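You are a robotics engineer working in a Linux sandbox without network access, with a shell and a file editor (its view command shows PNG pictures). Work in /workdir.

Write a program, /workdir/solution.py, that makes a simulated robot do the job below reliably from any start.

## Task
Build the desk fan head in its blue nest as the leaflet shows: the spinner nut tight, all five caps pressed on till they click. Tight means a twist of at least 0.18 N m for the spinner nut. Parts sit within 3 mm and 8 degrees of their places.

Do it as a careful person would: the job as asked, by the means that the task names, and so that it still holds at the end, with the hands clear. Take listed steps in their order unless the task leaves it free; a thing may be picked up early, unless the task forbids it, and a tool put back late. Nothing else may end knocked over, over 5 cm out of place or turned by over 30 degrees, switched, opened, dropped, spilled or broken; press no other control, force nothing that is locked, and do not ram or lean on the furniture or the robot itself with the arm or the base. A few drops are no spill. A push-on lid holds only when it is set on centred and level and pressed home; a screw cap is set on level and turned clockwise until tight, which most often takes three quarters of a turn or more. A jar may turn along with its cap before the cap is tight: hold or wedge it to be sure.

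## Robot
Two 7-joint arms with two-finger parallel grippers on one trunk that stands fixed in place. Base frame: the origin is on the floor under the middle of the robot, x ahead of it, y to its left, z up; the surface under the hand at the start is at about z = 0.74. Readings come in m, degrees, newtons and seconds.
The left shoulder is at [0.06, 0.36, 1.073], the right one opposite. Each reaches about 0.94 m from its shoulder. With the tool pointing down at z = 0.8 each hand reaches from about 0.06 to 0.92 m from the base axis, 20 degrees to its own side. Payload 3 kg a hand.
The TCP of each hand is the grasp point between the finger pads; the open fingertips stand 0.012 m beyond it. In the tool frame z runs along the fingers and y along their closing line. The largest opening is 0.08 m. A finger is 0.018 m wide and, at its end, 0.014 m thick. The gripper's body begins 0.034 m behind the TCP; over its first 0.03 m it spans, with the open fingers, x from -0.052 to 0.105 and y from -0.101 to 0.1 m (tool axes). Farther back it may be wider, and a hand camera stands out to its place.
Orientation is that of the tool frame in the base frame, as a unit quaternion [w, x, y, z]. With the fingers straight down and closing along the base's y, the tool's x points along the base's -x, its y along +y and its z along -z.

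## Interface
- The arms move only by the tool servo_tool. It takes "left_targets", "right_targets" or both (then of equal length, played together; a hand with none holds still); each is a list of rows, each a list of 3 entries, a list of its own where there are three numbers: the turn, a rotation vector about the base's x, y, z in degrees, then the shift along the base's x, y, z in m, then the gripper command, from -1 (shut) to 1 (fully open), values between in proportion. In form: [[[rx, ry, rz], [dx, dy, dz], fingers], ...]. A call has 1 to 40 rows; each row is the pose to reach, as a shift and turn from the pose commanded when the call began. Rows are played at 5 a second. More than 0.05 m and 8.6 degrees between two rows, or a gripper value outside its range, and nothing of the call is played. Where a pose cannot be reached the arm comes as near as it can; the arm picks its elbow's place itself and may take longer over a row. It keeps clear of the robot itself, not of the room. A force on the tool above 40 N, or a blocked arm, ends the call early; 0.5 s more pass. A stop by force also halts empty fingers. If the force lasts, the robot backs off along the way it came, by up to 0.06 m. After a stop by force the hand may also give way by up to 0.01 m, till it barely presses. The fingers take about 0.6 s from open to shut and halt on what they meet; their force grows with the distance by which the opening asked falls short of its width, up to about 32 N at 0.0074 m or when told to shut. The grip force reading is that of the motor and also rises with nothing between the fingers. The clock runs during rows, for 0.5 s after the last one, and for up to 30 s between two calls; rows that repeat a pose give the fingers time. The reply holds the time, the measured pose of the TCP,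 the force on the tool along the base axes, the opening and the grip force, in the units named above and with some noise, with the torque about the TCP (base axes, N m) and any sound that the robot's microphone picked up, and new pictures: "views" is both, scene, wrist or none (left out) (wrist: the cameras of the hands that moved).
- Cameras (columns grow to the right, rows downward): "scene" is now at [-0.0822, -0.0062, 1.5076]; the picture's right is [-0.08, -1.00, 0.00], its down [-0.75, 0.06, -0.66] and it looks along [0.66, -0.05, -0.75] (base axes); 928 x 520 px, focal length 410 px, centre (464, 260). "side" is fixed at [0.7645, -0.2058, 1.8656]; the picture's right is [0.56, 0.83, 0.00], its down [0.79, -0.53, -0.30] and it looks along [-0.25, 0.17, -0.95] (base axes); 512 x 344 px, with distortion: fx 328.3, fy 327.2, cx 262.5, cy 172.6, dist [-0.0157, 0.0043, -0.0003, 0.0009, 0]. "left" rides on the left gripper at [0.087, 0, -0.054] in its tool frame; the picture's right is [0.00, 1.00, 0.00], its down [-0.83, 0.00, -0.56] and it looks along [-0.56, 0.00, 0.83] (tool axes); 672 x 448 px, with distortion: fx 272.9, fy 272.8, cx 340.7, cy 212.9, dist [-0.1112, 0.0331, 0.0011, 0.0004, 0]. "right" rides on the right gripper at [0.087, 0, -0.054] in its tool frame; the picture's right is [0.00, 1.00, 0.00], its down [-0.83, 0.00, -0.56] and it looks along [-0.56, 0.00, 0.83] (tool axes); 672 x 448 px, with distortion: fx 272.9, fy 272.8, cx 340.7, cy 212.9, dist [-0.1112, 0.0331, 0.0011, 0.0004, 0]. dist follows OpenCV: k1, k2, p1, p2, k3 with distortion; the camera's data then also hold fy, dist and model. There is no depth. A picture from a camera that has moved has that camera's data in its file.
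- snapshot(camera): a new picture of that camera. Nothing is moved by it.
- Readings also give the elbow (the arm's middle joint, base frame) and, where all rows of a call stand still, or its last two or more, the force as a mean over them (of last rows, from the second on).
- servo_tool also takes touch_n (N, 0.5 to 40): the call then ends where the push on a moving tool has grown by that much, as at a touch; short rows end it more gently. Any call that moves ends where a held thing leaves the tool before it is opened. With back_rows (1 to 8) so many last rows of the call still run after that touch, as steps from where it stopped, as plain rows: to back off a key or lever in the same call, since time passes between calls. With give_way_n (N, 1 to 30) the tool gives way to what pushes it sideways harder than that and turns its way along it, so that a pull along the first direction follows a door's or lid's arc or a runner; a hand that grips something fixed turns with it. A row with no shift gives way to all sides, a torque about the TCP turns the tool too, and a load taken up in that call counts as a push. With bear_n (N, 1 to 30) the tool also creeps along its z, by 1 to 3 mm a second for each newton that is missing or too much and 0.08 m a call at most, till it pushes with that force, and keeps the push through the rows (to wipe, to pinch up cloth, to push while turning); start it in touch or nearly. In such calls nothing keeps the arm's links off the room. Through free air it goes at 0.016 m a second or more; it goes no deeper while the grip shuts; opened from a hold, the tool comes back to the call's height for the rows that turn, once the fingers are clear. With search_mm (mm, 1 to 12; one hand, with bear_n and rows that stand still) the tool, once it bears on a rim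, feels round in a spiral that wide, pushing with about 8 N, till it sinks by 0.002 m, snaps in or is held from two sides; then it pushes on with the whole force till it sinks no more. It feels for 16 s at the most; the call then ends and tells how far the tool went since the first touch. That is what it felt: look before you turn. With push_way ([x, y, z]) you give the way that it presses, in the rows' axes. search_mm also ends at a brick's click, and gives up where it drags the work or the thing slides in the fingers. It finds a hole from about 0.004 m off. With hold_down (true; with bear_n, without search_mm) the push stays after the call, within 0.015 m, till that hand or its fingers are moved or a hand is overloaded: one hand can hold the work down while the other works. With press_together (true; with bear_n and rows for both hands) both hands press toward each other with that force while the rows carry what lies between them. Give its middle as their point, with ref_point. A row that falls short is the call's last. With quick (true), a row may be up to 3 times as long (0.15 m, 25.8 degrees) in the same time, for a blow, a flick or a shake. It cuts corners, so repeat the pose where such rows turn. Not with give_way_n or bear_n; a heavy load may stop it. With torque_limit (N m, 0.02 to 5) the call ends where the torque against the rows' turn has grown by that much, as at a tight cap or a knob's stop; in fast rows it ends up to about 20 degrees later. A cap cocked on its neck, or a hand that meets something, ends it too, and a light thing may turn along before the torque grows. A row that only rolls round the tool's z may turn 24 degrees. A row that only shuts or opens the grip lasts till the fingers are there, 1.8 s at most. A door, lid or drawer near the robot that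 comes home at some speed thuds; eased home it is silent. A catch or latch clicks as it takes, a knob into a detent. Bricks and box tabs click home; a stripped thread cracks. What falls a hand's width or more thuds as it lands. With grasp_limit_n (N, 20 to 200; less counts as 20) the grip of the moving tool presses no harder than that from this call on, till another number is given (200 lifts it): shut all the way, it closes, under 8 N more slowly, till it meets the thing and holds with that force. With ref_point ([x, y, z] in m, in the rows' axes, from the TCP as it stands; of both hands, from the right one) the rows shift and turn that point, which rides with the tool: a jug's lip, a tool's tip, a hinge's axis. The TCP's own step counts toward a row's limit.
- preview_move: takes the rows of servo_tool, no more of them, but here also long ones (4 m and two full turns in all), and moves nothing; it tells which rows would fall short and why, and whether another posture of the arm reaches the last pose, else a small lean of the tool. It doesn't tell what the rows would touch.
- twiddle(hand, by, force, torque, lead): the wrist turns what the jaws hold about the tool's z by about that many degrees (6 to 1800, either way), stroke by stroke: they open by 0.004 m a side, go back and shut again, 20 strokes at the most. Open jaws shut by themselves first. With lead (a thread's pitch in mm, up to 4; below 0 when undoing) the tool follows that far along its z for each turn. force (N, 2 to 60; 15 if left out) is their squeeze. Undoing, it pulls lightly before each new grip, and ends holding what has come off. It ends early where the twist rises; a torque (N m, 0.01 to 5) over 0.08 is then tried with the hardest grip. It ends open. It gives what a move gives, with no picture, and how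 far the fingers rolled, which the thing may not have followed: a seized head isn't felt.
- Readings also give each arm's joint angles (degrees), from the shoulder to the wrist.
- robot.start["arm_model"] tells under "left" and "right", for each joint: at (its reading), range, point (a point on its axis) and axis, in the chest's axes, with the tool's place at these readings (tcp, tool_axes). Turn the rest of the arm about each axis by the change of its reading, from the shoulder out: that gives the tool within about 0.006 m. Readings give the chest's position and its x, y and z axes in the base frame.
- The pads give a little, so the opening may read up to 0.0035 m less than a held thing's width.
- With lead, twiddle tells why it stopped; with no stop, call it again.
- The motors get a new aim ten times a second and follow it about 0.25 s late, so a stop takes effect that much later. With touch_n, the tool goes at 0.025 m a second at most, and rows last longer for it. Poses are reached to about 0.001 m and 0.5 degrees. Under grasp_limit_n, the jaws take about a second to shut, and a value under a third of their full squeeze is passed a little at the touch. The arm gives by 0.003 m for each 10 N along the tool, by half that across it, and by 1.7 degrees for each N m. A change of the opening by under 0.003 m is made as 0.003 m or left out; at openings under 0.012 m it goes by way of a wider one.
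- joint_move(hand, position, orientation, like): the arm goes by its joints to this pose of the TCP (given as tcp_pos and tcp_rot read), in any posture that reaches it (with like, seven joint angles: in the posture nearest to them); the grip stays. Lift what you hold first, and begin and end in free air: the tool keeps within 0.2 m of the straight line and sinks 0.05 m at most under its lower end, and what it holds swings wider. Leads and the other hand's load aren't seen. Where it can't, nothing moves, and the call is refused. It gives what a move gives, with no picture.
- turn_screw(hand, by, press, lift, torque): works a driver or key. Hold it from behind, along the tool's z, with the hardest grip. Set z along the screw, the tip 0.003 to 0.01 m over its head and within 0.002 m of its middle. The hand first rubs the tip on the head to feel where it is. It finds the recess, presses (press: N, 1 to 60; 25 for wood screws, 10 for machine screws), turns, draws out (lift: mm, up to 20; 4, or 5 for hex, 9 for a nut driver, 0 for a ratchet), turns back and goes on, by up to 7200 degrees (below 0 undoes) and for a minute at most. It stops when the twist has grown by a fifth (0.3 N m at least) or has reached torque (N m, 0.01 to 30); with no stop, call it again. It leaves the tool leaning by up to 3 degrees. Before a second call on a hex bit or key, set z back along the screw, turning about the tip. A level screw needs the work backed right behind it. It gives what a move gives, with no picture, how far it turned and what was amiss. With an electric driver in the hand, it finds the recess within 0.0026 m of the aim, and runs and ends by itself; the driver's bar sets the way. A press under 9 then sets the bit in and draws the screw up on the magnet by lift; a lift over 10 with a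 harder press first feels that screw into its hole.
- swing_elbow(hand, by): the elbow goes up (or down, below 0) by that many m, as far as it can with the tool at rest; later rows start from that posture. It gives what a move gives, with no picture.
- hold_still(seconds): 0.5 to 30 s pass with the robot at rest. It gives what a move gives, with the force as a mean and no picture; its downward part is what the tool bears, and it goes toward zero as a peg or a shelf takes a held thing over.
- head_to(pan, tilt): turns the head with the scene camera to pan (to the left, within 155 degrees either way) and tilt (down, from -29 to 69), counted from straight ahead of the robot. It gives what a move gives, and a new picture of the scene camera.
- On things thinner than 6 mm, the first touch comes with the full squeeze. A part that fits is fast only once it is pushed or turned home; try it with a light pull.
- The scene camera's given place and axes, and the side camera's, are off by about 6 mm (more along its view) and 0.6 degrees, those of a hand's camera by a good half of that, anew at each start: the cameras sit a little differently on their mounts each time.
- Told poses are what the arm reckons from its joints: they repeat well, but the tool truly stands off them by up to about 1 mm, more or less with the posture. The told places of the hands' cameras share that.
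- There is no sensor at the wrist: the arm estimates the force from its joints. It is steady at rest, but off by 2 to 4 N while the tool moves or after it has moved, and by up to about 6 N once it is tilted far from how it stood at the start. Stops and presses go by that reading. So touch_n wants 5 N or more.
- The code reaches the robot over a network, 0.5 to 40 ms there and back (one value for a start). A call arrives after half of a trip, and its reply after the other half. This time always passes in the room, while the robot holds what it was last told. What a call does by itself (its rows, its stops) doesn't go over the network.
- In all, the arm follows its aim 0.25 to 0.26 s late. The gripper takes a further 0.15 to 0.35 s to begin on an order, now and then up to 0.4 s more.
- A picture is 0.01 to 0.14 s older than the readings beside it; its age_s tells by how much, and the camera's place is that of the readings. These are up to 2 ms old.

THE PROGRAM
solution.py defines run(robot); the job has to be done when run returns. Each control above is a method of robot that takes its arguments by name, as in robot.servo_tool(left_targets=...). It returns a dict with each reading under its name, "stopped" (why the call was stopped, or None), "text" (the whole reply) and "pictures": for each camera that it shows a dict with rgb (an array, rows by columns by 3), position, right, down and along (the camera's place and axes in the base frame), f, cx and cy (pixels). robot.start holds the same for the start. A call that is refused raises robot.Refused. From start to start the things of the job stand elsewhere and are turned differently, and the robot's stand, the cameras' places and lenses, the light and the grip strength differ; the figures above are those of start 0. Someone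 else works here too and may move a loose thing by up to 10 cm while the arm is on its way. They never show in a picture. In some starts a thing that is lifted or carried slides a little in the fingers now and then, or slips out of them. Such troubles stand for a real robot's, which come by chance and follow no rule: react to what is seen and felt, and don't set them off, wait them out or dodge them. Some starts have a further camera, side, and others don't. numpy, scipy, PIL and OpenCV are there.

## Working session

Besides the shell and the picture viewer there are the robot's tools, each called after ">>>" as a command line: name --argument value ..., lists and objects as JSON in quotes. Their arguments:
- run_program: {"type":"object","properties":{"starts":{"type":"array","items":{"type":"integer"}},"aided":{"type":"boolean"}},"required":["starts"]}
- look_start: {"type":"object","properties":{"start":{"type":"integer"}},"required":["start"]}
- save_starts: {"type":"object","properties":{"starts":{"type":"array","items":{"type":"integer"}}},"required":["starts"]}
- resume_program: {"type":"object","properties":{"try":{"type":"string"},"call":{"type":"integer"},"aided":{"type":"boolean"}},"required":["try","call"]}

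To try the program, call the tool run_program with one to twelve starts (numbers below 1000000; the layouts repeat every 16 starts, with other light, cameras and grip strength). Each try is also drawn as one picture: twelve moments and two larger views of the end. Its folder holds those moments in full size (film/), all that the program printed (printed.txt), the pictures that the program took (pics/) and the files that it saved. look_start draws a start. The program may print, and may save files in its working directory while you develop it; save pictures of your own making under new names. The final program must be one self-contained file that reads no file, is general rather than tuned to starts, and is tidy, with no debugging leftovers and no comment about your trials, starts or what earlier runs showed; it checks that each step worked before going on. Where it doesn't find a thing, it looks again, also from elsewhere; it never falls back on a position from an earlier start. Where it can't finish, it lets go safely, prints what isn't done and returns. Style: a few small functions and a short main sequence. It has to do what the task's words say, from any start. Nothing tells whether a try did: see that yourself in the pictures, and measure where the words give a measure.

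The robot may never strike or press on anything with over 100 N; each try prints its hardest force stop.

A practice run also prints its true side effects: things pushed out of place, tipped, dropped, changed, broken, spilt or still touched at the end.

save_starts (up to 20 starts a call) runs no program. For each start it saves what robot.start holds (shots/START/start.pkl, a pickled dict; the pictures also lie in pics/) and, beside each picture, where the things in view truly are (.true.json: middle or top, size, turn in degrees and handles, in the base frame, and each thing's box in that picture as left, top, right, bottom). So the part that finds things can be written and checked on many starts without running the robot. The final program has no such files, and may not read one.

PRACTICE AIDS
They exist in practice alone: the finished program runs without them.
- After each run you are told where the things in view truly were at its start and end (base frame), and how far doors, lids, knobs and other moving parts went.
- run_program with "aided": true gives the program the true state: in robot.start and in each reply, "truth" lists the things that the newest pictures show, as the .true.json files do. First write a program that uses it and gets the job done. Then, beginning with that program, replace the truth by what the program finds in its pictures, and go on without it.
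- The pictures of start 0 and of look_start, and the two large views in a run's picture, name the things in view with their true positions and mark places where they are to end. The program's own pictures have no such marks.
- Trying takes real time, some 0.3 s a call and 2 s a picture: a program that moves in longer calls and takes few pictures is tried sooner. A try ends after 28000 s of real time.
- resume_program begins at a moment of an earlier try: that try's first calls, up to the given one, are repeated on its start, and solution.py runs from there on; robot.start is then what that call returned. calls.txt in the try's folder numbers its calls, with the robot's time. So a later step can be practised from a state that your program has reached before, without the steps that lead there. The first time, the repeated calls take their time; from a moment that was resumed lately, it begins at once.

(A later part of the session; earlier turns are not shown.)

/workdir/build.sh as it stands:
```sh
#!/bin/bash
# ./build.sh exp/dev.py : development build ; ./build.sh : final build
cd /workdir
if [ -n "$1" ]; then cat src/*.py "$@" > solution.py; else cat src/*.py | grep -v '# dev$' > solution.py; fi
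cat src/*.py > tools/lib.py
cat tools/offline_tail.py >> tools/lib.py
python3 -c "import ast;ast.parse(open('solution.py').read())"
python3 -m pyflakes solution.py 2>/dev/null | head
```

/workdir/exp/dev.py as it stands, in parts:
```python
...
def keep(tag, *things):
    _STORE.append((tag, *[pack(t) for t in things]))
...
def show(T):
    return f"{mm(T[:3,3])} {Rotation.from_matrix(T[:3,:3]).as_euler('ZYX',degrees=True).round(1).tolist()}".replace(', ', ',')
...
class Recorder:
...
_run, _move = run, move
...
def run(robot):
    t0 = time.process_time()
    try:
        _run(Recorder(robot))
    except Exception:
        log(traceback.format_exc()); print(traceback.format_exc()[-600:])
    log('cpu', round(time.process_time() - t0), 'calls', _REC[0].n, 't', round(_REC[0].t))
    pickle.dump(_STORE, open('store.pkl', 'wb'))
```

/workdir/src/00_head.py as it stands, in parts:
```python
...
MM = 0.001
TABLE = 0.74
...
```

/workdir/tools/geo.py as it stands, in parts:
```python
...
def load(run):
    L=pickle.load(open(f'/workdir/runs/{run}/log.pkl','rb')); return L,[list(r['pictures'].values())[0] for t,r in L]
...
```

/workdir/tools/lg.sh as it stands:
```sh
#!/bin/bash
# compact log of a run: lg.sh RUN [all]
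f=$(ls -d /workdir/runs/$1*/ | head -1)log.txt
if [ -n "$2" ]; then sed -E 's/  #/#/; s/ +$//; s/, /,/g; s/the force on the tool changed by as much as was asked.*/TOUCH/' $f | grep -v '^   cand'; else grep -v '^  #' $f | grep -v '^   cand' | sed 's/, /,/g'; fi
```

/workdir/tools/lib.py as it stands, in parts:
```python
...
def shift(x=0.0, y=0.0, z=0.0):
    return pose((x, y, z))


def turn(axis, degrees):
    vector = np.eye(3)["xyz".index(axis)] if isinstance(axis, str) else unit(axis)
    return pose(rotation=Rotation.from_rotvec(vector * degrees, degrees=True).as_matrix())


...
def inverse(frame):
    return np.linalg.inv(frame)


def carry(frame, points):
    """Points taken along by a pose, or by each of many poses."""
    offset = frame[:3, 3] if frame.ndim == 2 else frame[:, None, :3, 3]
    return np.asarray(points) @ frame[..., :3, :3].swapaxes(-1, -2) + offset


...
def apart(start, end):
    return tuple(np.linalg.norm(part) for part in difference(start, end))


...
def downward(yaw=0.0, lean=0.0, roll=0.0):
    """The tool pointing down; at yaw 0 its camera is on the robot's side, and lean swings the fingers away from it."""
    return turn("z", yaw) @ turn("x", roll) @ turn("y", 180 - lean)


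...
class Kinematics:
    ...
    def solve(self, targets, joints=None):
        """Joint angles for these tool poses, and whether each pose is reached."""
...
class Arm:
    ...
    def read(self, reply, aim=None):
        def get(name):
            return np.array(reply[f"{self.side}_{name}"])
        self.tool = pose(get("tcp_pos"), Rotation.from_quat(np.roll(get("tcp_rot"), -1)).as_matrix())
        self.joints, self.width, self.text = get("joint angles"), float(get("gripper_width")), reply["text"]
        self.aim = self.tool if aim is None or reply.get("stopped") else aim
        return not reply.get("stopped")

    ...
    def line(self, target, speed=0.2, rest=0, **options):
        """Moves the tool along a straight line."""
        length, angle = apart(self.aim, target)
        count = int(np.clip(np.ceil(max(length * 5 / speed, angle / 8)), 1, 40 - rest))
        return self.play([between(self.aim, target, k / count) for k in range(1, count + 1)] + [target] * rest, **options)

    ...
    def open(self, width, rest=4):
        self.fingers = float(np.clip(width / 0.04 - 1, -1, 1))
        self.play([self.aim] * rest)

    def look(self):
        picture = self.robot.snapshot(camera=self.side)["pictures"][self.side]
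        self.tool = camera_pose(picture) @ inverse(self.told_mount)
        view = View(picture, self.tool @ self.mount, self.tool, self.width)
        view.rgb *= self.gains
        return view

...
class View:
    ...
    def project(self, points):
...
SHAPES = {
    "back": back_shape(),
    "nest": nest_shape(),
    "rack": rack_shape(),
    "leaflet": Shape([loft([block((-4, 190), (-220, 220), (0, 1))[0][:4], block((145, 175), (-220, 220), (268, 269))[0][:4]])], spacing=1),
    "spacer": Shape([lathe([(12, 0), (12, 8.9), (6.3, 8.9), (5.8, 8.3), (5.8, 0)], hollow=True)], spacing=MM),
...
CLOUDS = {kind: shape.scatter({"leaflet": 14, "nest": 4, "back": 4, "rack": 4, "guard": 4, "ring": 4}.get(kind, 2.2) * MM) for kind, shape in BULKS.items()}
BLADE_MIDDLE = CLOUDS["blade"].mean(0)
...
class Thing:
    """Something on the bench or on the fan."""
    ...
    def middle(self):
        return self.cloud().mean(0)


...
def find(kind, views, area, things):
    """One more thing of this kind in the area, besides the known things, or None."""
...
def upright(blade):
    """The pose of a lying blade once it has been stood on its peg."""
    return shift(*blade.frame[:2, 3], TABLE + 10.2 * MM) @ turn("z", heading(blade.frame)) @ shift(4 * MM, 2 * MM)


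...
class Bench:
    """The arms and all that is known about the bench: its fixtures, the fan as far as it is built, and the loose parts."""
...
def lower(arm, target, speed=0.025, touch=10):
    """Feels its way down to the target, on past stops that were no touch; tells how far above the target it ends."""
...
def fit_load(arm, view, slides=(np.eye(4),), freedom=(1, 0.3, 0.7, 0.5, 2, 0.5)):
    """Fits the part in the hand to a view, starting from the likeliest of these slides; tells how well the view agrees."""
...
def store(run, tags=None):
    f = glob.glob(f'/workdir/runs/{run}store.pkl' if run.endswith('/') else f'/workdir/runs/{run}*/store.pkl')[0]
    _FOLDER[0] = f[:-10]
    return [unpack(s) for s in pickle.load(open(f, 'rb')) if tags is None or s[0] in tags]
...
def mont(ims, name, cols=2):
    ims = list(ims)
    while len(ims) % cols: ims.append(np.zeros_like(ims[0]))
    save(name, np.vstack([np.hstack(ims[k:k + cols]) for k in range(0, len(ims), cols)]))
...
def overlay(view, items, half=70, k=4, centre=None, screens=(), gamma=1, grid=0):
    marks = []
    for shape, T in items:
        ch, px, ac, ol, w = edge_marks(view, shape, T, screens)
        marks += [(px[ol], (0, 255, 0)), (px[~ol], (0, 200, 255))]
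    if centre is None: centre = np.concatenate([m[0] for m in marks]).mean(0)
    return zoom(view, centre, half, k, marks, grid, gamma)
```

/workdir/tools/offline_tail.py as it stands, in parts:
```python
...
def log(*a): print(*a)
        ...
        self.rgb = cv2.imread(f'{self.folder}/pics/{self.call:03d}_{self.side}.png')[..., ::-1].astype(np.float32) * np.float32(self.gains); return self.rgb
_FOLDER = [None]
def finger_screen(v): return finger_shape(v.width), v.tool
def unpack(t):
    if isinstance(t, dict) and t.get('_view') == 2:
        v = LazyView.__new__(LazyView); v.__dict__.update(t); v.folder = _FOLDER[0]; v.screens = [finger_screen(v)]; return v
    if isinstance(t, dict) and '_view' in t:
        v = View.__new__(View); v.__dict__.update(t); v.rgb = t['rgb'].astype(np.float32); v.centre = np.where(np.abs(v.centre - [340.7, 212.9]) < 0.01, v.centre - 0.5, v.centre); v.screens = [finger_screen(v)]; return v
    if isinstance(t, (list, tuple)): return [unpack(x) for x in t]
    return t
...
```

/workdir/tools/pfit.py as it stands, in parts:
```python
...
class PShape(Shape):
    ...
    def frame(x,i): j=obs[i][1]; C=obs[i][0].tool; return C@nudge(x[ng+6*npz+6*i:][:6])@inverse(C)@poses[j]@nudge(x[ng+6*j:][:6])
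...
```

```bash
cd /workdir && tools/lg.sh 026 | cut -c1-260 | grep -v '^survey'
```

```text
mount left [85.7,0.8,-51.6] [90.1,-0.0,-34.2] 0.9
mount right [85.5,3.4,-54.1] [89.9,-0.2,-34.2] 0.95
--- call 39 t 56
TAKE spacer left 0.4 setting_grips back [435.1,-72.1,753.5] [-150.0,0.0,180.0]
  see spacer [-0.5,0.4,-0.3] [-0.0,-0.0,0.0] 0.77 0.83 3
    near stud cap [-0.1,0.5,-1.0] [-0.0,-0.0,-0.0] 0.87
  shut 0.1 23.1 24.0 [-0.1,-0.2,-0.1] [-0.0,0.1,-0.3]
  load spacer [0.4,0.1,0.6] [0.0,0.8,0.0] 0.75 w 23.1
  load spacer [-0.3,0.1,0.2] [0.0,0.2,0.0] 0.57 w 23.1
  base back [-0.6,0.2,-0.8] [0.1,-0.1,0.1] 0.74 3 0.5
  sink -1.9 [0.6,-0.0]
  seated spacer [-1.0,-0.3,1.0] [0.0,1.0,0.5] 0.88 True
--- call 74 t 133
TAKE hub left 0.8 setting_grips back [460.1,-312.2,755.9] [-34.5,-8.0,180.0]
  see hub [-0.6,0.2,0.1] [0.1,0.0,0.0] 0.86 0.83 3
  shut -0.1 52.1 52.6 [0.4,-0.0,0.0] [-0.1,0.1,-0.0]
  load hub [-0.1,0.1,0.4] [0.0,0.1,0.1] 0.85 w 52.1
  load hub [0.2,-0.0,-0.2] [-0.0,-0.2,-0.0] 0.79 w 52.1
  base back [-0.1,-0.0,0.1] [0.1,0.1,0.1] 0.75 3 0.4
  sink -0.0 [0.3,-0.1]
  seated hub [-0.5,0.4,0.2] [-0.0,0.2,-0.1] 0.83 True
--- call 111 t 193
TAKE blade right 0.9 root_grips hub [457.8,264.6,779.7] [-179.0,-2.6,-177.8]
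  see blade [0.4,1.7,-0.0] [-1.4,-1.1,0.0] 0.78 0.85 3
    near blade [-0.0,1.6,0.4] [-0.6,0.3,2.1] 0.66
  shut -0.3 11.1 11.7 [-0.5,-0.1,-0.5] [-0.0,-0.2,0.1]
  load blade [0.1,-0.0,-0.1] [-0.2,-2.5,-0.2] 0.66 w 11.1
  load blade [-0.2,-0.0,0.3] [-0.2,0.5,-0.1] 0.72 w 11.1
  base hub [-0.0,1.5,-0.1] [-0.1,-0.1,0.0] 0.95 3 0.0
  sink 0.5 [-0.2,0.2]
  seated blade [0.4,0.6,0.4] [0.3,1.4,0.1] 0.79 True
--- call 148 t 252
TAKE blade right 0.9 root_grips hub [457.8,216.0,780.0] [179.8,-1.7,-178.0]
  see blade [0.1,0.1,-0.2] [0.0,-0.4,0.3] 0.75 0.83 3
    near blade [-0.0,1.2,0.5] [0.5,0.8,1.7] 0.69
  shut -0.3 11.1 11.7 [0.2,-0.2,0.2] [0.1,-0.1,0.3]
  load blade [-0.5,0.0,0.5] [-0.0,0.8,-0.2] 0.57 w 11.1
  load blade [-0.3,-0.2,0.0] [-0.3,0.2,-0.3] 0.64 w 11.1
  base hub [-1.3,-0.9,-0.1] [0.7,0.1,0.0] 0.86 3 0.2
  sink 0.8 [0.2,-0.3]
  seated blade [0.5,-0.0,0.6] [-0.7,1.5,0.8] 0.75 True
--- call 184 t 306
TAKE blade right 0.9 root_grips hub [457.9,166.1,779.9] [-179.9,-1.7,-177.8]
  see blade [-0.1,0.0,0.0] [-0.3,0.1,0.1] 0.79 0.81 3
    near blade [0.0,1.2,0.4] [-1.2,-0.5,1.3] 0.71
  shut -0.0 11.1 11.7 [0.4,0.0,-0.1] [0.0,-0.1,-0.1]
  load blade [-0.4,0.0,0.1] [-0.2,0.4,-0.2] 0.67 w 11.1
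  load blade [-0.5,-0.0,0.1] [-0.3,-0.1,-0.0] 0.58 w 11.1
  base hub [1.2,-0.6,-0.1] [-0.6,-0.1,-0.0] 0.87 3 0.1
  sink 0.6 [0.2,0.1]
  seated blade [0.6,0.2,0.5] [0.4,1.5,0.5] 0.72 True
--- call 220 t 364
TAKE blade right 2.1 root_grips hub [457.8,116.0,779.9] [179.8,-1.8,-177.8]
  see blade [0.2,0.2,-0.2] [-0.1,-0.4,-0.2] 0.78 0.82 3
  shut 0.2 11.2 11.7 [0.1,-0.4,-0.2] [-0.1,0.1,-0.3]
  load blade [-0.1,0.2,0.1] [-0.2,-0.2,0.2] 0.59 w 11.2
  load blade [-0.9,0.0,0.5] [-0.2,0.3,0.2] 0.53 w 11.1
  base hub [-0.9,1.1,0.2] [0.4,-0.0,0.1] 0.82 3 1.3
  sink 0.6 [-0.3,-0.3]
  seated blade [0.4,0.1,0.6] [0.2,1.6,0.6] 0.81 True
--- call 256 t 420
TAKE blade right 1.3 any_grips None [513.4,-211.1,753.6] [-138.3,0.0,180.0]
  see blade [0.1,-1.0,0.2] [0.2,0.1,-0.0] 0.82 0.93 3
  shut -0.2 57.5 57.9 [0.1,-0.5,0.2] [-0.2,-0.1,0.0]
PUT blade [687.5,-457.9,757.7] [180.0,-15.0,180.0]
  short 0.0
--- call 289 t 478
TAKE blade right 1.0 <lambda> rack [687.4,-477.3,755.5] [-88.5,0.0,-180.0]
  see blade [0.2,-0.0,0.7] [0.1,0.2,0.0] 0.8 0.72 3
FAILED the blade did not stand up
--- call 335 t 548
TAKE blade right 1.1 <lambda> rack [685.1,-464.8,755.5] [-129.9,0.0,-180.0]
  see blade [-0.2,-0.9,1.2] [0.6,0.5,-0.1] 0.75 0.69 3
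  shut -0.1 11.4 11.7 [0.0,0.0,-8.3] [0.2,-0.0,0.3]
  load blade [2.7,-0.1,1.0] [-0.4,3.3,0.4] 0.57 w 11.4
  load blade [0.1,-0.1,0.1] [-0.4,0.6,0.1] 0.52 w 11.3
FAILED the blade cannot be set in as it is held
PUT blade [692.0,-475.8,768.8] [115.3,-14.2,-161.4]
  short -0.6
--- call 399 t 662
TAKE blade right 1.2 <lambda> rack [687.5,-480.6,755.5] [118.4,0.0,180.0]
  see blade [0.2,-0.4,0.6] [0.1,0.3,-0.8] 0.75 0.72 3
  shut 0.3 11.4 11.7 [0.0,-0.3,-7.7] [-0.2,0.1,-0.1]
  load blade [3.1,0.3,2.7] [0.1,6.8,0.4] 0.46 w 11.4
  load blade [-0.0,-0.5,0.1] [-0.7,1.1,0.5] 0.55 w 11.4
FAILED the blade cannot be set in as it is held
PUT blade [706.8,-460.2,768.7] [115.3,-14.2,-161.4]
  short -0.1
--- call 463 t 777
TAKE blade right 2.0 <lambda> rack [703.0,-464.4,755.5] [116.4,0.0,-180.0]
  see blade [0.0,-0.5,0.1] [0.2,0.3,0.6] 0.75 0.68 3
  shut 0.2 11.4 11.7 [-0.3,-0.2,-7.9] [-0.2,-0.0,-0.2]
  load blade [0.5,0.5,2.7] [0.0,4.6,0.5] 0.55 w 11.4
  load blade [0.1,-0.5,-0.1] [-0.9,1.1,0.3] 0.54 w 11.4
FAILED the blade cannot be set in as it is held
PUT blade [677.7,-432.7,767.2] [115.3,-14.2,-161.4]
  short -0.2
--- call 527 t 892
TAKE blade right 1.6 <lambda> rack [673.4,-436.7,755.5] [116.6,0.0,180.0]
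  see blade [0.5,-0.3,0.2] [0.1,0.0,-0.4] 0.76 0.71 3
  shut -0.0 11.4 11.7 [-0.3,-0.2,-8.1] [0.0,-0.1,-0.1]
  load blade [-1.2,0.4,2.8] [-0.2,5.3,0.5] 0.52 w 11.4
  load blade [-0.1,-0.5,0.0] [-0.7,0.9,0.4] 0.5 w 11.4
FAILED the blade cannot be set in as it is held
PUT blade [663.6,-479.4,767.1] [115.3,-14.2,-161.4]
  short 0.2
--- call 591 t 1004
TAKE blade right 2.2 <lambda> rack [658.2,-482.3,755.5] [116.4,0.0,180.0]
  see blade [0.3,-0.0,0.3] [-0.0,0.1,-0.3] 0.72 0.72 3
FAILED the blade did not stand up
cpu 121 calls 614 t 1060
```

```bash
cd /workdir && tools/lg.sh 026 all > tmp/l.txt; awk '/--- call 289/,/FAILED/' tmp/l.txt | cut -c1-200 | tail -12; awk '/--- call 335/,/FAILED/' tmp/l.txt | cut -c1-200 | tail -20;  awk '/--- call 591/,/FAILED/' tmp/l.txt | cut -c1-200 | tail -9; awk '/--- call 111/,/--- call 148/' tmp/l.txt | cut -c1-160; cd tools; cat > v.py <<'E'
from lib import *
import sys
# v.py RUN TAG [kind] [i0] [n] : overlays of kept fits
run,tag=sys.argv[1:3]; kind=sys.argv[3] if len(sys.argv)>3 else ''; i0=int(sys.argv[4]) if len(sys.argv)>4 else 0; n=int(sys.argv[5]) if len(sys.argv)>5 else 6
S=[e for e in store(run,tag.split(',')) if kind in e[1]]; print(len(S),[e[2][-1].call for e in S])
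S=[e for e in S if e[2][-1].call>=i0][:n]; ims=[]
for t,k,vs,F in S:
    for v in vs:
        big=k in('back','ring','guard','rack'); c=np.clip(v.project(carry(F,CLOUDS[k].mean(0))),[100,80],[572,368]) if not big else np.array([336,224])
        im=overlay(v,[(SHAPES[k],F)],(336,252) if big else (96,72),400/672 if big else 400/192,c,v.screens)[:300,:400]; im=cv2.resize(im,(400,300)); cv2.putText(im,f'{t} {v.call}',(5,15),0,.5,(255,0,255)); ims.append(im)
mont(ims,'a.png',3)
E
python3 v.py 026 load blade 335 8
```

```text
#299 ser r t499 p[645.7,-418.3,811.1] F[0.8,-1.8,0.4] w31.5
#301 ser r t500 p[687.0,-477.6,800.8] F[-1.0,-0.6,1.3] w31.5
  see blade [0.2,-0.0,0.7] [0.1,0.2,0.0] 0.8 0.72 3
#303 ser r t502 p[687.0,-477.4,800.9] F[-1.2,-0.6,1.3] w31.5
#304 ser r t502 p[687.0,-477.3,800.9] F[-1.2,-0.6,1.5] w31.5
#305 ser r t505 p[686.8,-477.1,755.0] F[-1.5,0.4,0.6] w31.5 {'touch_n': 7}
#306 ser r t506 p[686.8,-477.0,755.2] F[-0.7,0.3,1.1] w21.3  stopped in row 3 (right hand): the held thing left the tool; the commanded pose is now the measured one
#307 ser r t507 p[686.8,-477.0,755.3] F[-1.0,0.3,1.2] w19.7
#308 ser r t509 p[686.9,-477.0,755.3] F[-0.8,0.1,1.1] w15.5
#309 ser r t511 p[686.9,-477.0,755.4] F[-1.2,0.3,1.0] w15.4
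#310 ser r t512 p[686.9,-477.0,755.4] F[-1.2,0.3,0.9] w15.3
FAILED the blade did not stand up
#343 ser r t580 p[692.6,-393.1,810.5] F[1.7,-0.2,-0.5] w32.3
#345 ser r t582 p[684.9,-465.4,799.7] F[1.0,-0.9,1.2] w32.3
  see blade [-0.2,-0.9,1.2] [0.6,0.5,-0.1] 0.75 0.69 3
#347 ser r t583 p[685.1,-465.1,800.0] F[1.0,-0.9,1.1] w32.3
#348 ser r t584 p[685.1,-465.2,799.9] F[1.2,-1.0,1.2] w32.3
#349 ser r t586 p[684.9,-464.4,755.4] F[0.3,-0.6,1.1] w32.3 {'touch_n': 7}
#350 ser r t589 p[684.9,-464.4,755.4] F[0.1,-0.5,1.6] w22.7
#351 ser r t590 p[684.9,-464.4,755.4] F[-0.1,-0.5,1.4] w19.7
#352 ser r t592 p[684.9,-464.4,755.4] F[-0.1,-0.6,1.4] w16.8
#353 ser r t594 p[684.9,-464.3,755.3] F[-0.1,-0.7,1.4] w12.0
#354 ser r t596 p[684.9,-464.3,755.3] F[0.0,-0.6,1.4] w12.0
#355 ser r t597 p[684.9,-464.3,755.3] F[0.2,-0.5,1.5] w15.0
#356 ser r t598 p[685.1,-464.5,763.9] F[1.3,-1.6,0.6] w15.0
#357 ser r t600 p[685.1,-464.5,763.8] F[1.2,-1.5,0.7] w11.4
  shut -0.1 11.4 11.7 [0.0,0.0,-8.3] [0.2,-0.0,0.3]
  load blade [2.7,-0.1,1.0] [-0.4,3.3,0.4] 0.57 w 11.4
#359 ser r t601 p[685.0,-464.3,778.7] F[0.0,-1.1,1.6] w11.3
#360 ser r t603 p[684.7,-464.6,990.1] F[0.0,-1.2,0.4] w11.3
  load blade [0.1,-0.1,0.1] [-0.4,0.6,0.1] 0.52 w 11.3
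FAILED the blade cannot be set in as it is held
#603 ser r t1040 p[658.3,-482.1,799.9] F[1.0,0.2,0.0] w32.4
#604 ser r t1041 p[658.3,-482.1,799.9] F[0.8,0.0,-0.2] w32.4
#605 ser r t1044 p[658.3,-482.3,755.9] F[1.8,-0.2,1.3] w32.4 {'touch_n': 7}
#606 ser r t1046 p[658.5,-482.4,755.7] F[1.0,-1.4,1.5] w22.7
#607 ser r t1048 p[658.5,-482.4,755.7] F[0.9,-1.5,1.6] w19.7
#608 ser r t1050 p[658.5,-482.4,755.7] F[0.9,-1.5,1.5] w14.7
#609 ser r t1051 p[658.5,-482.4,755.7] F[0.9,-1.3,1.6] w14.7
#610 ser r t1053 p[658.5,-482.4,755.7] F[1.0,-1.5,1.5] w14.7
FAILED the blade did not stand up
--- call 111 t 193
TAKE blade right 0.9 root_grips hub [457.8,264.6,779.7] [-179.0,-2.6,-177.8]
#112 ser r t196 p[299.9,-600.1,1050.1] F[0.2,-0.8,3.7] w20.2
#113 ser l t197 p[604.5,-69.9,878.4] F[-0.4,-1.7,-0.4] w57.1
#114 ser l t198 p[605.0,-69.4,990.3] F[1.5,0.1,0.7] w57.1
#115 joi l t201 p[300.1,600.2,1049.7] F[0.3,-0.2,1.5] w57.1
#116 joi r t205 p[458.3,264.4,989.8] F[0.9,-1.6,-0.4] w20.2
#117 ser r t206 p[457.9,264.6,930.3] F[-0.2,-1.8,0.6] w20.2
#118 ser r t211 p[458.0,264.0,824.3] F[1.1,0.2,2.0] w20.2 {'touch_n': 10}
#119 ser r t213 p[518.8,225.8,835.7] F[-1.6,-0.9,2.1] w20.2
#121 ser r t214 p[457.6,264.8,824.4] F[2.4,-1.6,1.4] w20.2
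#122 ser r t216 p[491.9,294.8,833.2] F[0.2,-3.1,1.0] w20.2
#124 ser r t217 p[457.9,264.9,824.7] F[0.5,-0.9,1.0] w20.2
  see blade [0.4,1.7,-0.0] [-1.4,-1.1,0.0] 0.78 0.85 3
    near blade [-0.0,1.6,0.4] [-0.6,0.3,2.1] 0.66
#126 ser r t218 p[457.9,264.7,824.5] F[1.1,-1.0,1.1] w20.2
#127 ser r t219 p[457.7,265.9,824.7] F[0.5,-0.5,-0.1] w20.2
#128 ser r t222 p[457.6,265.8,779.5] F[-0.9,-0.2,1.6] w20.2 {'touch_n': 7}
#129 ser r t224 p[458.4,266.0,780.3] F[1.4,-2.4,1.2] w11.1
  shut -0.3 11.1 11.7 [-0.5,-0.1,-0.5] [-0.0,-0.2,0.1]
#130 ser r t224 p[457.1,265.7,794.5] F[-0.2,-2.2,0.2] w11.1
#131 ser r t226 p[458.1,265.8,989.9] F[0.6,-1.4,0.6] w11.1
  load blade [0.1,-0.0,-0.1] [-0.2,-2.5,-0.2] 0.66 w 11.1
#133 joi r t229 p[629.9,-83.4,989.7] F[1.3,-2.3,0.5] w11.1
#134 ser r t231 p[630.2,-85.2,930.4] F[-0.6,-0.1,1.8] w11.1
#135 ser r t233 p[629.8,-84.7,895.2] F[0.7,-1.0,0.4] w11.1 {'touch_n': 10}
#136 ser r t235 p[662.3,-149.5,905.5] F[2.2,-1.7,2.4] w11.1
#138 ser r t236 p[630.3,-85.0,895.3] F[0.7,-2.7,0.4] w11.1
#139 ser r t238 p[701.4,-80.5,905.3] F[-0.1,-0.7,0.5] w11.1
#141 ser r t240 p[630.0,-84.6,895.6] F[3.0,0.0,1.6] w11.1
  load blade [-0.2,-0.0,0.3] [-0.2,0.5,-0.1] 0.72 w 11.1
  base hub [-0.0,1.5,-0.1] [-0.1,-0.1,0.0] 0.95 3 0.0
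#143 ser r t240 p[631.9,-84.8,895.6] F[1.1,-0.5,1.8] w11.1
#144 ser r t247 p[631.5,-84.8,836.6] F[-0.4,-2.7,4.0] w11.1 {'touch_n': 6}
  sink 0.5 [-0.2,0.2]
#145 ser r t249 p[631.5,-84.9,834.7] F[-1.4,-0.9,2.2] w16.1
#146 ser r t250 p[631.4,-85.0,846.7] F[0.5,-1.1,0.4] w16.1
#147 ser r t252 p[631.3,-85.0,877.0] F[1.5,1.0,0.6] w16.1
  seated blade [0.4,0.6,0.4] [0.3,1.4,0.1] 0.79 True
--- call 148 t 252
16 [132, 142, 168, 178, 204, 214, 240, 250, 358, 361, 422, 425, 486, 489, 550, 553][ WARN:0@0.429] global loadsave.cpp:275 findDecoder imread_('/workdir/runs/026_start0/pics/358_right.png'): can't open/read file: check file path/integrity
Traceback (most recent call last):
  File "/workdir/tools/v.py", line 10, in <module>
    im=overlay(v,[(SHAPES[k],F)],(336,252) if big else (96,72),400/672 if big else 400/192,c,v.screens)[:300,:400]; im=cv2.resize(im,(400,300)); cv2.putText(im,f'{t} {v.call}',(5,15),0,.5,(255,0,255)); ims.append(im)
       ~~~~~~~^^^^^^^^^^^^^^^^^^^^^^^^^^^^^^^^^^^^^^^^^^^^^^^^^^^^^^^^^^^^^^^^^^^^^^^^^^^^^^^^^^^^^^^^^
  File "/workdir/tools/lib.py", line 1619, in overlay
    ch, px, ac, ol, w = edge_marks(view, shape, T, screens)
                        ~~~~~~~~~~^^^^^^^^^^^^^^^^^^^^^^^^^
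  File "/workdir/tools/lib.py", line 375, in edge_marks
    free = view.inside(pixels, 4)
  File "/workdir/tools/lib.py", line 251, in inside
    return ((pixels >= margin) & (pixels <= np.array(self.rgb.shape[1::-1]) - 1 - margin)).all(-1)
                                                     ^^^^^^^^
  File "/workdir/tools/lib.py", line 1580, in __getattr__
    self.rgb = cv2.imread(f'{self.folder}/pics/{self.call:03d}_{self.side}.png')[..., ::-1].astype(np.float32) * np.float32(self.gains); return self.rgb
               ~~~~~~~~~~~~~~~~~~~~~~~~~~~~~~~~~~~~~~~~~~~~~~~~~~~~~~~~~~~~~~~~~^^^^^^^^^^^
TypeError: 'NoneType' object is not subscriptable
```

```bash
cd /workdir && ls runs/026_start0/pics | grep png | tr '\n' ' '; du -sh runs; df -h . | tail -1; wc -l src/*.py
```

```text
000_left.png 000_right.png 000_scene.png 000_side.png 006_left.png 008_left.png 011_left.png 016_right.png 018_right.png 020_right.png 024_left.png 027_left.png 029_left.png 031_left.png 035_right.png 038_right.png 040_right.png 042_right.png 045_right.png 047_right.png 057_left.png 060_left.png 063_left.png 071_left.png 077_left.png 081_left.png 083_left.png 090_left.png 100_left.png 104_left.png 106_left.png 114_left.png 120_left.png 123_left.png 126_left.png 134_left.png 144_right.png 147_right.png 150_right.png 157_right.png 163_right.png 166_right.png 168_right.png 175_right.png 184_right.png 187_right.png 189_right.png 197_right.png 202_right.png 205_right.png 207_right.png 214_right.png 223_right.png 226_right.png 228_right.png 235_right.png 241_right.png 244_right.png 246_right.png 253_right.png 262_right.png 265_right.png 267_right.png 274_right.png 280_right.png 283_right.png 285_right.png 291_right.png 300_right.png 303_right.png 305_right.png 322_right.png 325_right.png 327_right.png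 335_right.png 339_right.png 341_right.png 355_left.png 358_left.png 360_left.png 362_left.png 365_right.png 367_right.png 369_right.png 371_right.png 373_right.png 375_right.png 382_right.png 385_right.png 387_right.png 400_right.png 403_right.png 412_right.png 416_right.png 418_right.png 423_left.png 425_left.png 427_left.png 429_left.png 432_right.png 434_right.png 436_right.png 438_right.png 441_right.png 443_right.png 449_right.png 453_right.png 455_right.png 467_right.png 470_right.png 480_right.png 483_right.png 485_right.png 490_left.png 492_left.png 494_left.png 496_left.png 499_right.png 501_right.png 503_right.png 506_right.png 508_right.png 510_right.png 516_right.png 519_right.png 521_right.png 534_right.png 537_right.png 546_right.png 549_right.png 551_right.png 557_left.png 559_left.png 561_left.png 563_left.png 566_right.png 568_right.png 570_right.png 572_right.png 574_right.png 576_right.png 583_right.png 586_right.png 588_right.png 600_right.png 603_right.png 613_right.png 616_right.png 618_right.png 623_left.png 625_left.png 627_left.png 629_left.png 632_right.png 634_right.png 636_right.png 638_right.png 640_right.png 642_right.png 649_right.png 652_right.png 654_right.png 1.2G	runs
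/dev/vda        252G  2.7G   79G   4% /
   22 src/00_head.py
   69 src/10_geometry.py
  121 src/20_arm.py
   46 src/30_view.py
  107 src/40_shapes.py
   85 src/50_fit.py
   56 src/52_search.py
   38 src/55_calibrate.py
  118 src/60_parts.py
  180 src/70_find.py
  143 src/74_grips.py
  160 src/76_plan.py
   30 src/78_bench.py
  149 src/80_move.py
  179 src/85_handle.py
   64 src/90_main.py
 1567 total
```

```bash
cd /workdir && grep -n snapshot runs/026_start0/calls.txt | head -5; sed -n 1,30p runs/026_start0/calls.txt | tr '\n' ';'; tail -2 runs/026_start0/calls.txt; python3 - <<'E'
s=open('/workdir/tools/offline_tail.py').read()
s=s.replace('''cv2.imread(f'{self.folder}/pics/{self.call:03d}_{self.side}.png')''','''cv2.imread(shot_files(self.folder)[self.call])''')
s=s.replace('''_FOLDER = [None]''','''_FOLDER = [None]
import functools, re
@functools.cache
def shot_files(folder):
    calls = [int(m) for m in re.findall(r'^  #(\\d+) (?:\\w+ [lr] |\\w+ REF)', open(folder + '/log.txt').read(), re.M)]
    shots = sorted(set(range(1, max(calls) + 2)) - set(calls))
    files = sorted((f for f in glob.glob(folder + '/pics/*.png') if '/000_' not in f), key=lambda f: int(f.split('/')[-1].split('_')[0]))
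    return dict(zip(shots, files))''')
open('/workdir/tools/offline_tail.py','w').write(s)
E
./build.sh exp/dev.py; cd tools; python3 v.py 026 load blade 335 8
```

```text
5:5 8.0 s snapshot
7:7 10.1 s snapshot
9:9 12.4 s snapshot
13:13 18.4 s snapshot
15:15 20.6 s snapshot
1 1.9 s joint_move;2 4.2 s joint_move;3 5.6 s joint_move;4 7.9 s servo_tool;5 8.0 s snapshot;6 10.1 s servo_tool;7 10.1 s snapshot;8 12.4 s servo_tool;9 12.4 s snapshot;10 14.7 s joint_move;11 16.1 s joint_move;12 18.4 s servo_tool;13 18.4 s snapshot;14 20.6 s servo_tool;15 20.6 s snapshot;16 22.7 s servo_tool;17 22.7 s snapshot;18 24.2 s joint_move;19 29.0 s joint_move;20 29.0 s snapshot;21 30.9 s joint_move;22 30.9 s snapshot;23 32.9 s joint_move;24 32.9 s snapshot;25 35.3 s joint_move;26 35.4 s snapshot;27 40.2 s joint_move;28 44.4 s joint_move;29 44.4 s snapshot;30 46.4 s joint_move;613 1057.6 s servo_tool
614 1060.5 s joint_move
16 [132, 142, 168, 178, 204, 214, 240, 250, 358, 361, 422, 425, 486, 489, 550, 553]
```

View /workdir/tmp/a.png

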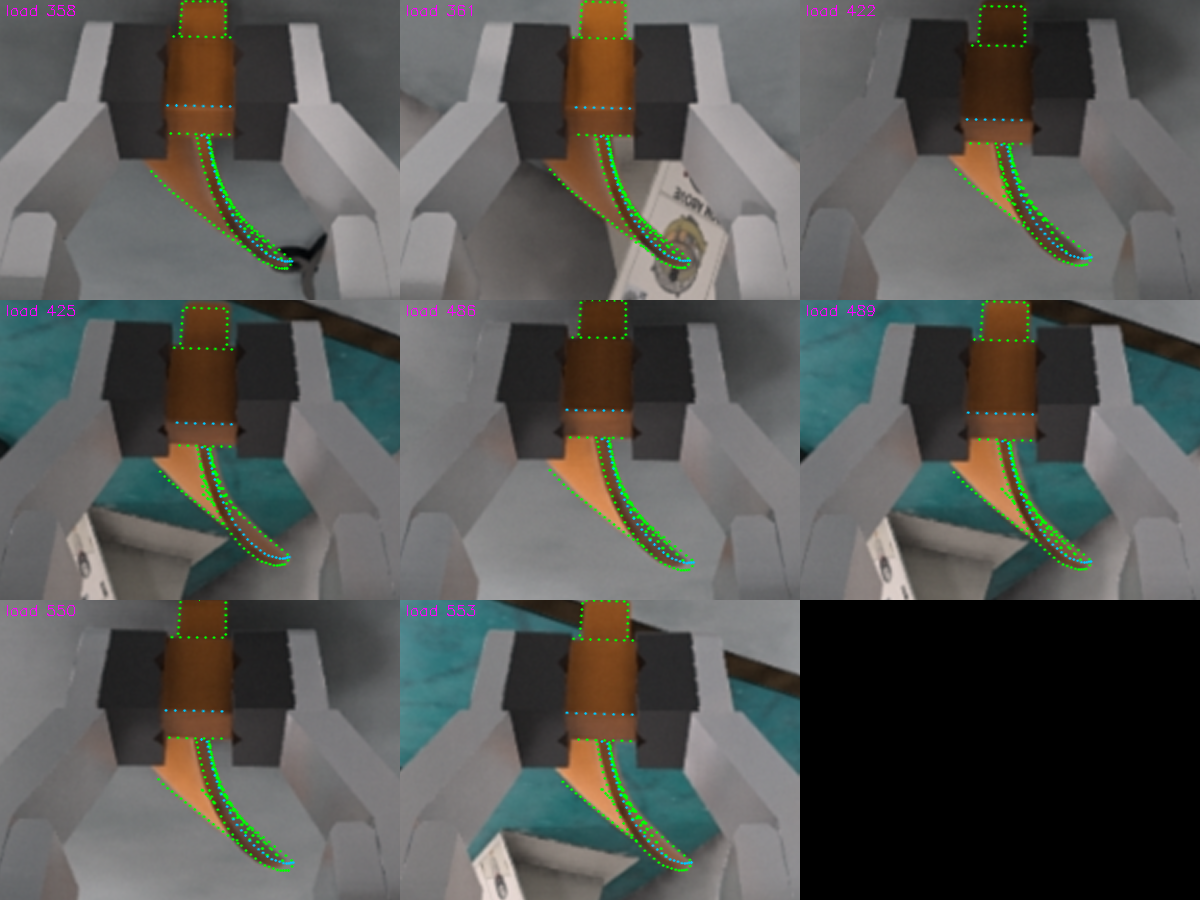

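```bash
cd /workdir && cat >> exp/dev.py <<'E'
def restore(robot, folder, call, start):
    """The bench as it was at a logged state of an earlier try."""
    S = pickle.load(open(f'/workdir/runs/{folder}/store.pkl', 'rb'))
    _, n, fix, fan, loose, area, cams = [e for e in S if e[0] == 'state' and e[1] <= call][-1]
    now, first = robot.start, [e[1] for e in S if e[0] == 'start']
    robot.start = first[0] if first else pickle.load(open(f'/workdir/shots/{start}/start.pkl', 'rb')); keep('start', robot.start)
    b = Bench(robot); b.area = area
    b.fixtures, b.fan, b.loose = ([Thing(*t) for t in x] for x in (fix, fan, loose))
    for a, (m, g) in zip(b.arms, cams): a.read(now); a.mount, a.gains, a.fingers = m, g, a.width / 0.04 - 1
    return b
E
python3 - <<'E'
s=open('/workdir/exp/dev.py').read()
s=s.replace('''    try:
        _run(Recorder(robot))''','''    if 'arm_model' in robot.start: keep('start', {**robot.start, 'pictures': {k: {a: b for a, b in p.items() if a != 'rgb'} for k, p in robot.start['pictures'].items()}})
    try:
        globals().get('experiment', _run)(Recorder(robot))''')
open('/workdir/exp/dev.py','w').write(s)
E
cat > exp/f1.py <<'E'
def experiment(robot):
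    b = restore(robot, '026_start0', 289, 0); A = b.arms[1]
    t = min((t for t in b.loose if t.kind == 'blade'), key=lambda t: t.frame[1, 3]); b.loose.remove(t); mid = t.middle(); home = mid.copy()
    variants = [(15.5, (23, 20, 17, 14, 0)), (13.2, (23, 20, 17, 14, 0)), (13.2, (21.5, 18.5, 15.5, 0)), (14.2, (22, 18.9, 15.8, 0)), (13.2, (0,))]
    for trial in range(25):
        h, steps = variants[trial % 5]
        A.open(0.032, 1); H = shift(*mid[:2], 0.80) @ downward(-90); A.line(H @ shift(-0.06, 0.035), rest=1); vs = [A.look()]; A.line(H, rest=1); vs.append(A.look())
        t = find('blade', vs, mid[:2, None] + (-0.04, 0.04), [])
        G = upright(t) @ shift(z=(h - 10.2) * MM) @ downward(); G = G if A.chain.solve(G, A.joints)[1][0] and apart(A.tool, G)[1] < 100 else G @ turn('z', 180)
        A.line(shift(z=0.02) @ G); lower(A, G, touch=7); tr = []
        for w in steps:
            A.open(w * MM); tr.append(f"{A.width * 1e3:.1f}" + 'S' * ('left the tool' in A.text))
        out = ''; mid = t.middle()
        if A.width > 0.013:
            A.line(shift(z=0.003) @ A.aim, 0.01, rest=2); out = f'lift {A.width*1e3:.1f}'; A.line(G, 0.01)
            for w in (21, 18, 15, 0): A.open(w * MM); out += f" {A.width * 1e3:.1f}"
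        if 0.01 < A.width < 0.013:
            A.load = Thing('blade', inverse(A.tool) @ upright(t)); v = A.look()
            a = fit_load(A, v, [shift(x * MM, 0, z * MM) @ turn("y", pitch) for x in range(-12, 13, 2) for z in (0, -2) for pitch in range(-16, 17, 4)], (3, 0.3, 1, 0.7, 4, 0.7))
            F = A.tool @ A.load.frame; out += ' ' + show(inverse(upright(t)) @ F) + f' {a:.2f}'
            A.line(shift(z=0.01) @ A.aim); D = shift(*(home - carry(F, BLADE_MIDDLE))[:2]); A.line(D @ shift(z=0.01) @ G); A.line(D @ G, 0.03); mid = home.copy(); A.load = None
        log('T', h, steps[0], f'z{(t.frame[2,3]-TABLE)*1e3:.1f}', ' '.join(tr), '|', out)
        A.open(0.036, 5); A.line(shift(z=0.03) @ A.aim)
E
./build.sh exp/dev.py exp/f1.py
```

```text
(no output)
```

>>> resume_program --try "runs/026_start0" --call 289

```text
start 0: the program ran to its end; ended at 1009 s after 424 calls; force stops 1, the hardest at 40 N; side effects: none; picture: runs/027_start0/film.png
truly, at the start (base frame, m): spacer ring middle [0.434, -0.072, 0.744], turned -28.0 degrees; impeller hub middle [0.46, -0.312, 0.746], turned 11.0 degrees; fan blade middle [0.483, 0.357, 0.752], turned -51.0 degrees; fan blade middle [0.471, 0.265, 0.769], turned 0.0 degrees; fan blade middle [0.471, 0.215, 0.769], turned 0.0 degrees; fan blade middle [0.471, 0.165, 0.769], turned 0.0 degrees; fan blade middle [0.471, 0.115, 0.769], turned 0.0 degrees; fan blade middle [0.512, -0.211, 0.748], turned 132.0 degrees; clamp disc middle [0.484, -0.549, 0.744], turned -75.0 degrees; rim ring middle [0.705, 0.139, 0.755], turned -102.0 degrees; wire front guard middle [0.685, -0.282, 0.759], turned 89.0 degrees; spinner nut middle [0.468, -0.382, 0.748], turned -65.0 degrees; stud cap middle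 [0.548, 0.099, 0.747], turned -74.0 degrees; stud cap middle [0.404, -0.192, 0.747], turned 44.0 degrees; stud cap middle [0.484, -0.1, 0.747], turned 122.0 degrees; stud cap middle [0.56, -0.311, 0.747], turned 62.0 degrees
truly, at the end (base frame, m): spacer ring middle [0.606, -0.07, 0.802], turned -58.0 degrees; impeller hub middle [0.605, -0.07, 0.813], turned 151.0 degrees; fan blade middle [0.483, 0.357, 0.752], turned -51.0 degrees; fan blade middle [0.643, -0.091, 0.826], turned -29.0 degrees; fan blade middle [0.604, -0.026, 0.826], turned 91.0 degrees; fan blade middle [0.568, -0.092, 0.826], turned -149.0 degrees; fan blade middle [0.643, -0.048, 0.826], turned 31.0 degrees; fan blade middle [0.692, -0.459, 0.747], turned -93.0 degrees; clamp disc middle [0.484, -0.549, 0.744], turned -75.0 degrees; rim ring middle [0.705, 0.139, 0.755], turned -102.0 degrees; wire front guard middle [0.685, -0.282, 0.759], turned 89.0 degrees; spinner nut middle [0.468, -0.382, 0.748], turned -65.0 degrees; stud cap middle [0.548, 0.099, 0.747], turned -74.0 degrees; stud cap middle [0.404, -0.192, 0.747], turned 44.0 degrees; stud cap middle [0.484, -0.1, 0.747], turned 122.0 degrees; stud cap middle [0.56, -0.311, 0.747], turned 62.0 degrees
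```

```bash
cd /workdir && tools/lg.sh 027 | grep -v '^  load' | sort -s -k2,3 | cut -c1-200
```

```text
cpu 10 calls 424 t 1009
T 13.2 0 z10.2 12.1 |  [-3.6,-0.5,2.8] [-0.6,8.0,-0.6] 0.65
T 13.2 0 z10.7 12.0 |  [-3.3,0.2,3.3] [0.0,7.9,0.3] 0.66
T 13.2 0 z14.2 12.0 |  [-2.3,-0.3,-0.2] [0.1,-4.6,-0.2] 0.16
T 13.2 0 z13.6 12.0 |  [-1.9,-0.2,-0.7] [-0.3,-4.7,1.5] 0.33
T 13.2 0 z13.8 12.1 |  [-7.5,0.5,-1.7] [-0.0,-3.7,-0.7] 0.33
T 13.2 21.5 z9.9 21.4 18.8 15.9 12.0 |  [-1.2,-0.4,1.2] [0.3,4.7,0.5] 0.59
T 13.2 21.5 z9.6 21.7 18.7 15.0 12.1 |  [-2.2,-0.2,1.8] [-1.2,6.3,1.3] 0.53
T 13.2 21.5 z10.0 21.7 18.8 15.0 12.0 |  [1.1,0.3,2.6] [0.4,3.2,0.0] 0.55
T 13.2 21.5 z13.8 21.1 18.2 15.1S 12.0 |  [-1.8,-0.4,-0.5] [0.3,-0.1,0.3] 0.20
T 13.2 21.5 z14.4 21.4 18.7 15.7 11.4 |  [-5.3,0.0,-0.8] [0.2,-1.7,0.0] 0.25
T 13.2 23 z10.1 22.7 19.7 15.5 15.2 15.2 | lift 15.2 21.2 18.2 15.6 15.4
T 13.2 23 z10.3 17.9S 19.9 16.9 9.8S 4.8 | 
T 13.2 23 z10.3 23.0 20.0 17.1 12.0 12.0 |  [-5.2,0.4,2.5] [-0.2,6.9,1.0] 0.63
T 13.2 23 z14.7 23.0 19.8 16.3 12.0S 12.0 |  [-3.2,-0.4,-0.3] [-0.1,-2.0,0.7] 0.25
T 13.2 23 z14.3 23.4 20.4 17.4 14.4 11.4 |  [-6.6,0.2,0.2] [0.3,5.0,0.1] 0.16
T 14.2 22 z10.3 17.7S 18.8 16.1 12.0 |  [-2.0,-0.3,1.7] [0.3,6.6,0.1] 0.64
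T 14.2 22 z10.2 17.5S 18.5 15.7 15.5 | lift 15.5 21.5 18.5 15.5 4.8
T 14.2 22 z10.2 17.1S 19.1 16.1 0.0 | 
T 14.2 22 z14.0 22.0 19.2 16.4 16.1 | lift 16.1 21.0 16.7 16.2 12.2 [-4.1,-0.1,-1.2] [-0.1,-13.4,1.1] 0.34
T 14.2 22 z14.0 22.4 17.3 16.1S 11.4 |  [-8.8,0.6,0.1] [-0.6,-3.5,-0.3] 0.22
T 15.5 23 z10.3 20.5S 16.7 16.8 12.0 12.0 |  [-0.5,-0.0,2.0] [0.4,6.4,0.1] 0.63
T 15.5 23 z10.1 17.9S 19.9 17.3 12.1 12.0 |  [2.9,-0.5,2.5] [-0.4,5.4,-0.8] 0.64
T 15.5 23 z10.2 23.5 19.6 16.6 12.0 12.0 |  [-0.1,0.3,1.5] [0.3,5.6,0.6] 0.57
T 15.5 23 z14.5 18.0S 20.0 17.0 14.0 0.0 | 
T 15.5 23 z14.8 22.5S 20.2 16.6 16.2 15.9 | lift 11.5 21.5 12.5 15.0 11.4 [4.4,-0.2,-0.2] [0.3,-2.9,0.2] 0.21
```

```bash
cd /workdir && tools/lg.sh 027 all > tmp/l.txt; grep -n '^T' tmp/l.txt | cut -c1-60; n=$(grep -n 'stopped' tmp/l.txt | grep -v TOUCH | grep -v 'left the tool' | head -1 | cut -d: -f1); sed -n "$((n-22)),$((n+8))p" tmp/l.txt | cut -c1-260; cd tools; python3 v.py 027 load blade 150 9
```

```text
15:T 15.5 23 z10.3 20.5S 16.7 16.8 12.0 12.0 |  [-0.5,-0.0,2
34:T 13.2 23 z10.1 22.7 19.7 15.5 15.2 15.2 | lift 15.2 21.2
50:T 13.2 21.5 z9.9 21.4 18.8 15.9 12.0 |  [-1.2,-0.4,1.2] [
66:T 14.2 22 z10.3 17.7S 18.8 16.1 12.0 |  [-2.0,-0.3,1.7] [
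79:T 13.2 0 z10.2 12.1 |  [-3.6,-0.5,2.8] [-0.6,8.0,-0.6] 0.
96:T 15.5 23 z10.1 17.9S 19.9 17.3 12.1 12.0 |  [2.9,-0.5,2.
109:T 13.2 23 z10.3 17.9S 19.9 16.9 9.8S 4.8 |
125:T 13.2 21.5 z9.6 21.7 18.7 15.0 12.1 |  [-2.2,-0.2,1.8] 
143:T 14.2 22 z10.2 17.5S 18.5 15.7 15.5 | lift 15.5 21.5 18
156:T 13.2 0 z10.7 12.0 |  [-3.3,0.2,3.3] [0.0,7.9,0.3] 0.66
173:T 15.5 23 z10.2 23.5 19.6 16.6 12.0 12.0 |  [-0.1,0.3,1.
190:T 13.2 23 z10.3 23.0 20.0 17.1 12.0 12.0 |  [-5.2,0.4,2.
206:T 13.2 21.5 z10.0 21.7 18.8 15.0 12.0 |  [1.1,0.3,2.6] [
218:T 14.2 22 z10.2 17.1S 19.1 16.1 0.0 |
231:T 13.2 0 z14.2 12.0 |  [-2.3,-0.3,-0.2] [0.1,-4.6,-0.2] 
244:T 15.5 23 z14.5 18.0S 20.0 17.0 14.0 0.0 |
261:T 13.2 23 z14.7 23.0 19.8 16.3 12.0S 12.0 |  [-3.2,-0.4,
277:T 13.2 21.5 z13.8 21.1 18.2 15.1S 12.0 |  [-1.8,-0.4,-0.
299:T 14.2 22 z14.0 22.0 19.2 16.4 16.1 | lift 16.1 21.0 16.
312:T 13.2 0 z13.6 12.0 |  [-1.9,-0.2,-0.7] [-0.3,-4.7,1.5] 
335:T 15.5 23 z14.8 22.5S 20.2 16.6 16.2 15.9 | lift 11.5 21
352:T 13.2 23 z14.3 23.4 20.4 17.4 14.4 11.4 |  [-6.6,0.2,0.
368:T 13.2 21.5 z14.4 21.4 18.7 15.7 11.4 |  [-5.3,0.0,-0.8]
384:T 14.2 22 z14.0 22.4 17.3 16.1S 11.4 |  [-8.8,0.6,0.1] [
397:T 13.2 0 z13.8 12.1 |  [-7.5,0.5,-1.7] [-0.0,-3.7,-0.7] 
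#102 ser r t597 p[661.0,-473.5,754.9] F[0.6,-1.6,-0.4] w12.0
T 15.5 23 z10.1 17.9S 19.9 17.3 12.1 12.0 |  [2.9,-0.5,2.5] [-0.4,5.4,-0.8] 0.64
#103 ser r t599 p[661.1,-473.5,755.1] F[0.7,-1.4,-0.3] w36.0
#104 ser r t600 p[661.7,-473.9,785.3] F[-0.6,0.0,2.6] w36.0
#105 ser r t601 p[661.5,-474.1,785.0] F[-0.6,0.3,2.6] w32.0
#106 ser r t603 p[718.7,-516.3,800.2] F[-0.8,-1.8,1.0] w32.0
#108 ser r t604 p[683.9,-455.8,800.0] F[1.6,-1.5,-0.5] w32.0
#110 ser r t606 p[665.0,-466.0,773.5] F[0.4,-2.1,0.7] w32.0
#111 ser r t608 p[664.8,-465.8,753.1] F[1.7,0.0,1.1] w32.0 {'touch_n': 7}
#112 ser r t609 p[664.8,-465.8,753.2] F[1.3,0.3,0.3] w17.9  stopped in row 1 (right hand): the held thing left the tool; the commanded pose is now the measured one
#113 ser r t610 p[664.8,-465.8,753.2] F[1.3,0.5,0.2] w19.9
#114 ser r t612 p[664.8,-465.8,753.2] F[1.4,0.5,0.3] w16.9
#115 ser r t613 p[664.8,-465.8,753.2] F[1.4,0.5,0.3] w9.8  stopped in row 4 (right hand): the held thing left the tool; the commanded pose is now the measured one
#116 ser r t614 p[664.8,-465.8,753.2] F[1.2,0.5,0.3] w4.8
T 13.2 23 z10.3 17.9S 19.9 16.9 9.8S 4.8 |
#117 ser r t616 p[664.8,-465.8,753.2] F[1.4,0.5,0.2] w35.8
#118 ser r t617 p[664.6,-466.3,783.2] F[1.7,-0.3,-0.2] w35.8
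#119 ser r t618 p[664.7,-465.9,783.3] F[1.4,-0.9,1.6] w31.8
#120 ser r t621 p[715.5,-510.4,800.8] F[0.6,0.4,0.7] w31.8
#122 ser r t622 p[680.1,-450.1,800.2] F[0.0,-1.3,1.2] w31.8
#124 ser r t624 p[685.0,-469.3,773.0] F[-0.5,1.2,1.5] w31.8
#125 ser r t626 p[685.2,-469.6,753.0] F[0.9,-1.0,2.1] w31.8 {'touch_n': 7}
#126 ser r t627 p[685.8,-469.8,753.9] F[-0.7,-3.8,1.4] w21.7  stopped in row 1 (right hand): the force on the tool passed its limit at 40 N (the readings are from after the stop); the commanded pose is now the measured one
#127 ser r t629 p[685.6,-469.8,753.9] F[-0.9,-3.9,1.2] w18.7
#128 ser r t631 p[685.5,-469.8,753.9] F[-0.8,-3.9,1.4] w15.0
#129 ser r t632 p[685.5,-469.8,753.9] F[-0.8,-3.7,2.2] w12.1
  load blade [-2.5,-0.4,1.5] [-1.3,6.3,1.2] 0.53 w 12.1
#131 ser r t633 p[685.1,-469.9,763.7] F[-0.1,0.7,1.6] w12.0
#132 ser r t634 p[666.6,-439.6,763.4] F[0.3,-0.5,0.8] w12.0
#133 ser r t635 p[666.8,-439.7,753.5] F[-0.3,-1.5,2.6] w12.0
T 13.2 21.5 z9.6 21.7 18.7 15.0 12.1 |  [-2.2,-0.2,1.8] [-1.2,6.3,1.3] 0.53
20 [13, 50, 67, 81, 99, 130, 163, 181, 199, 216, 243, 275, 292, 315, 329, 353, 371, 388, 405, 419]
```

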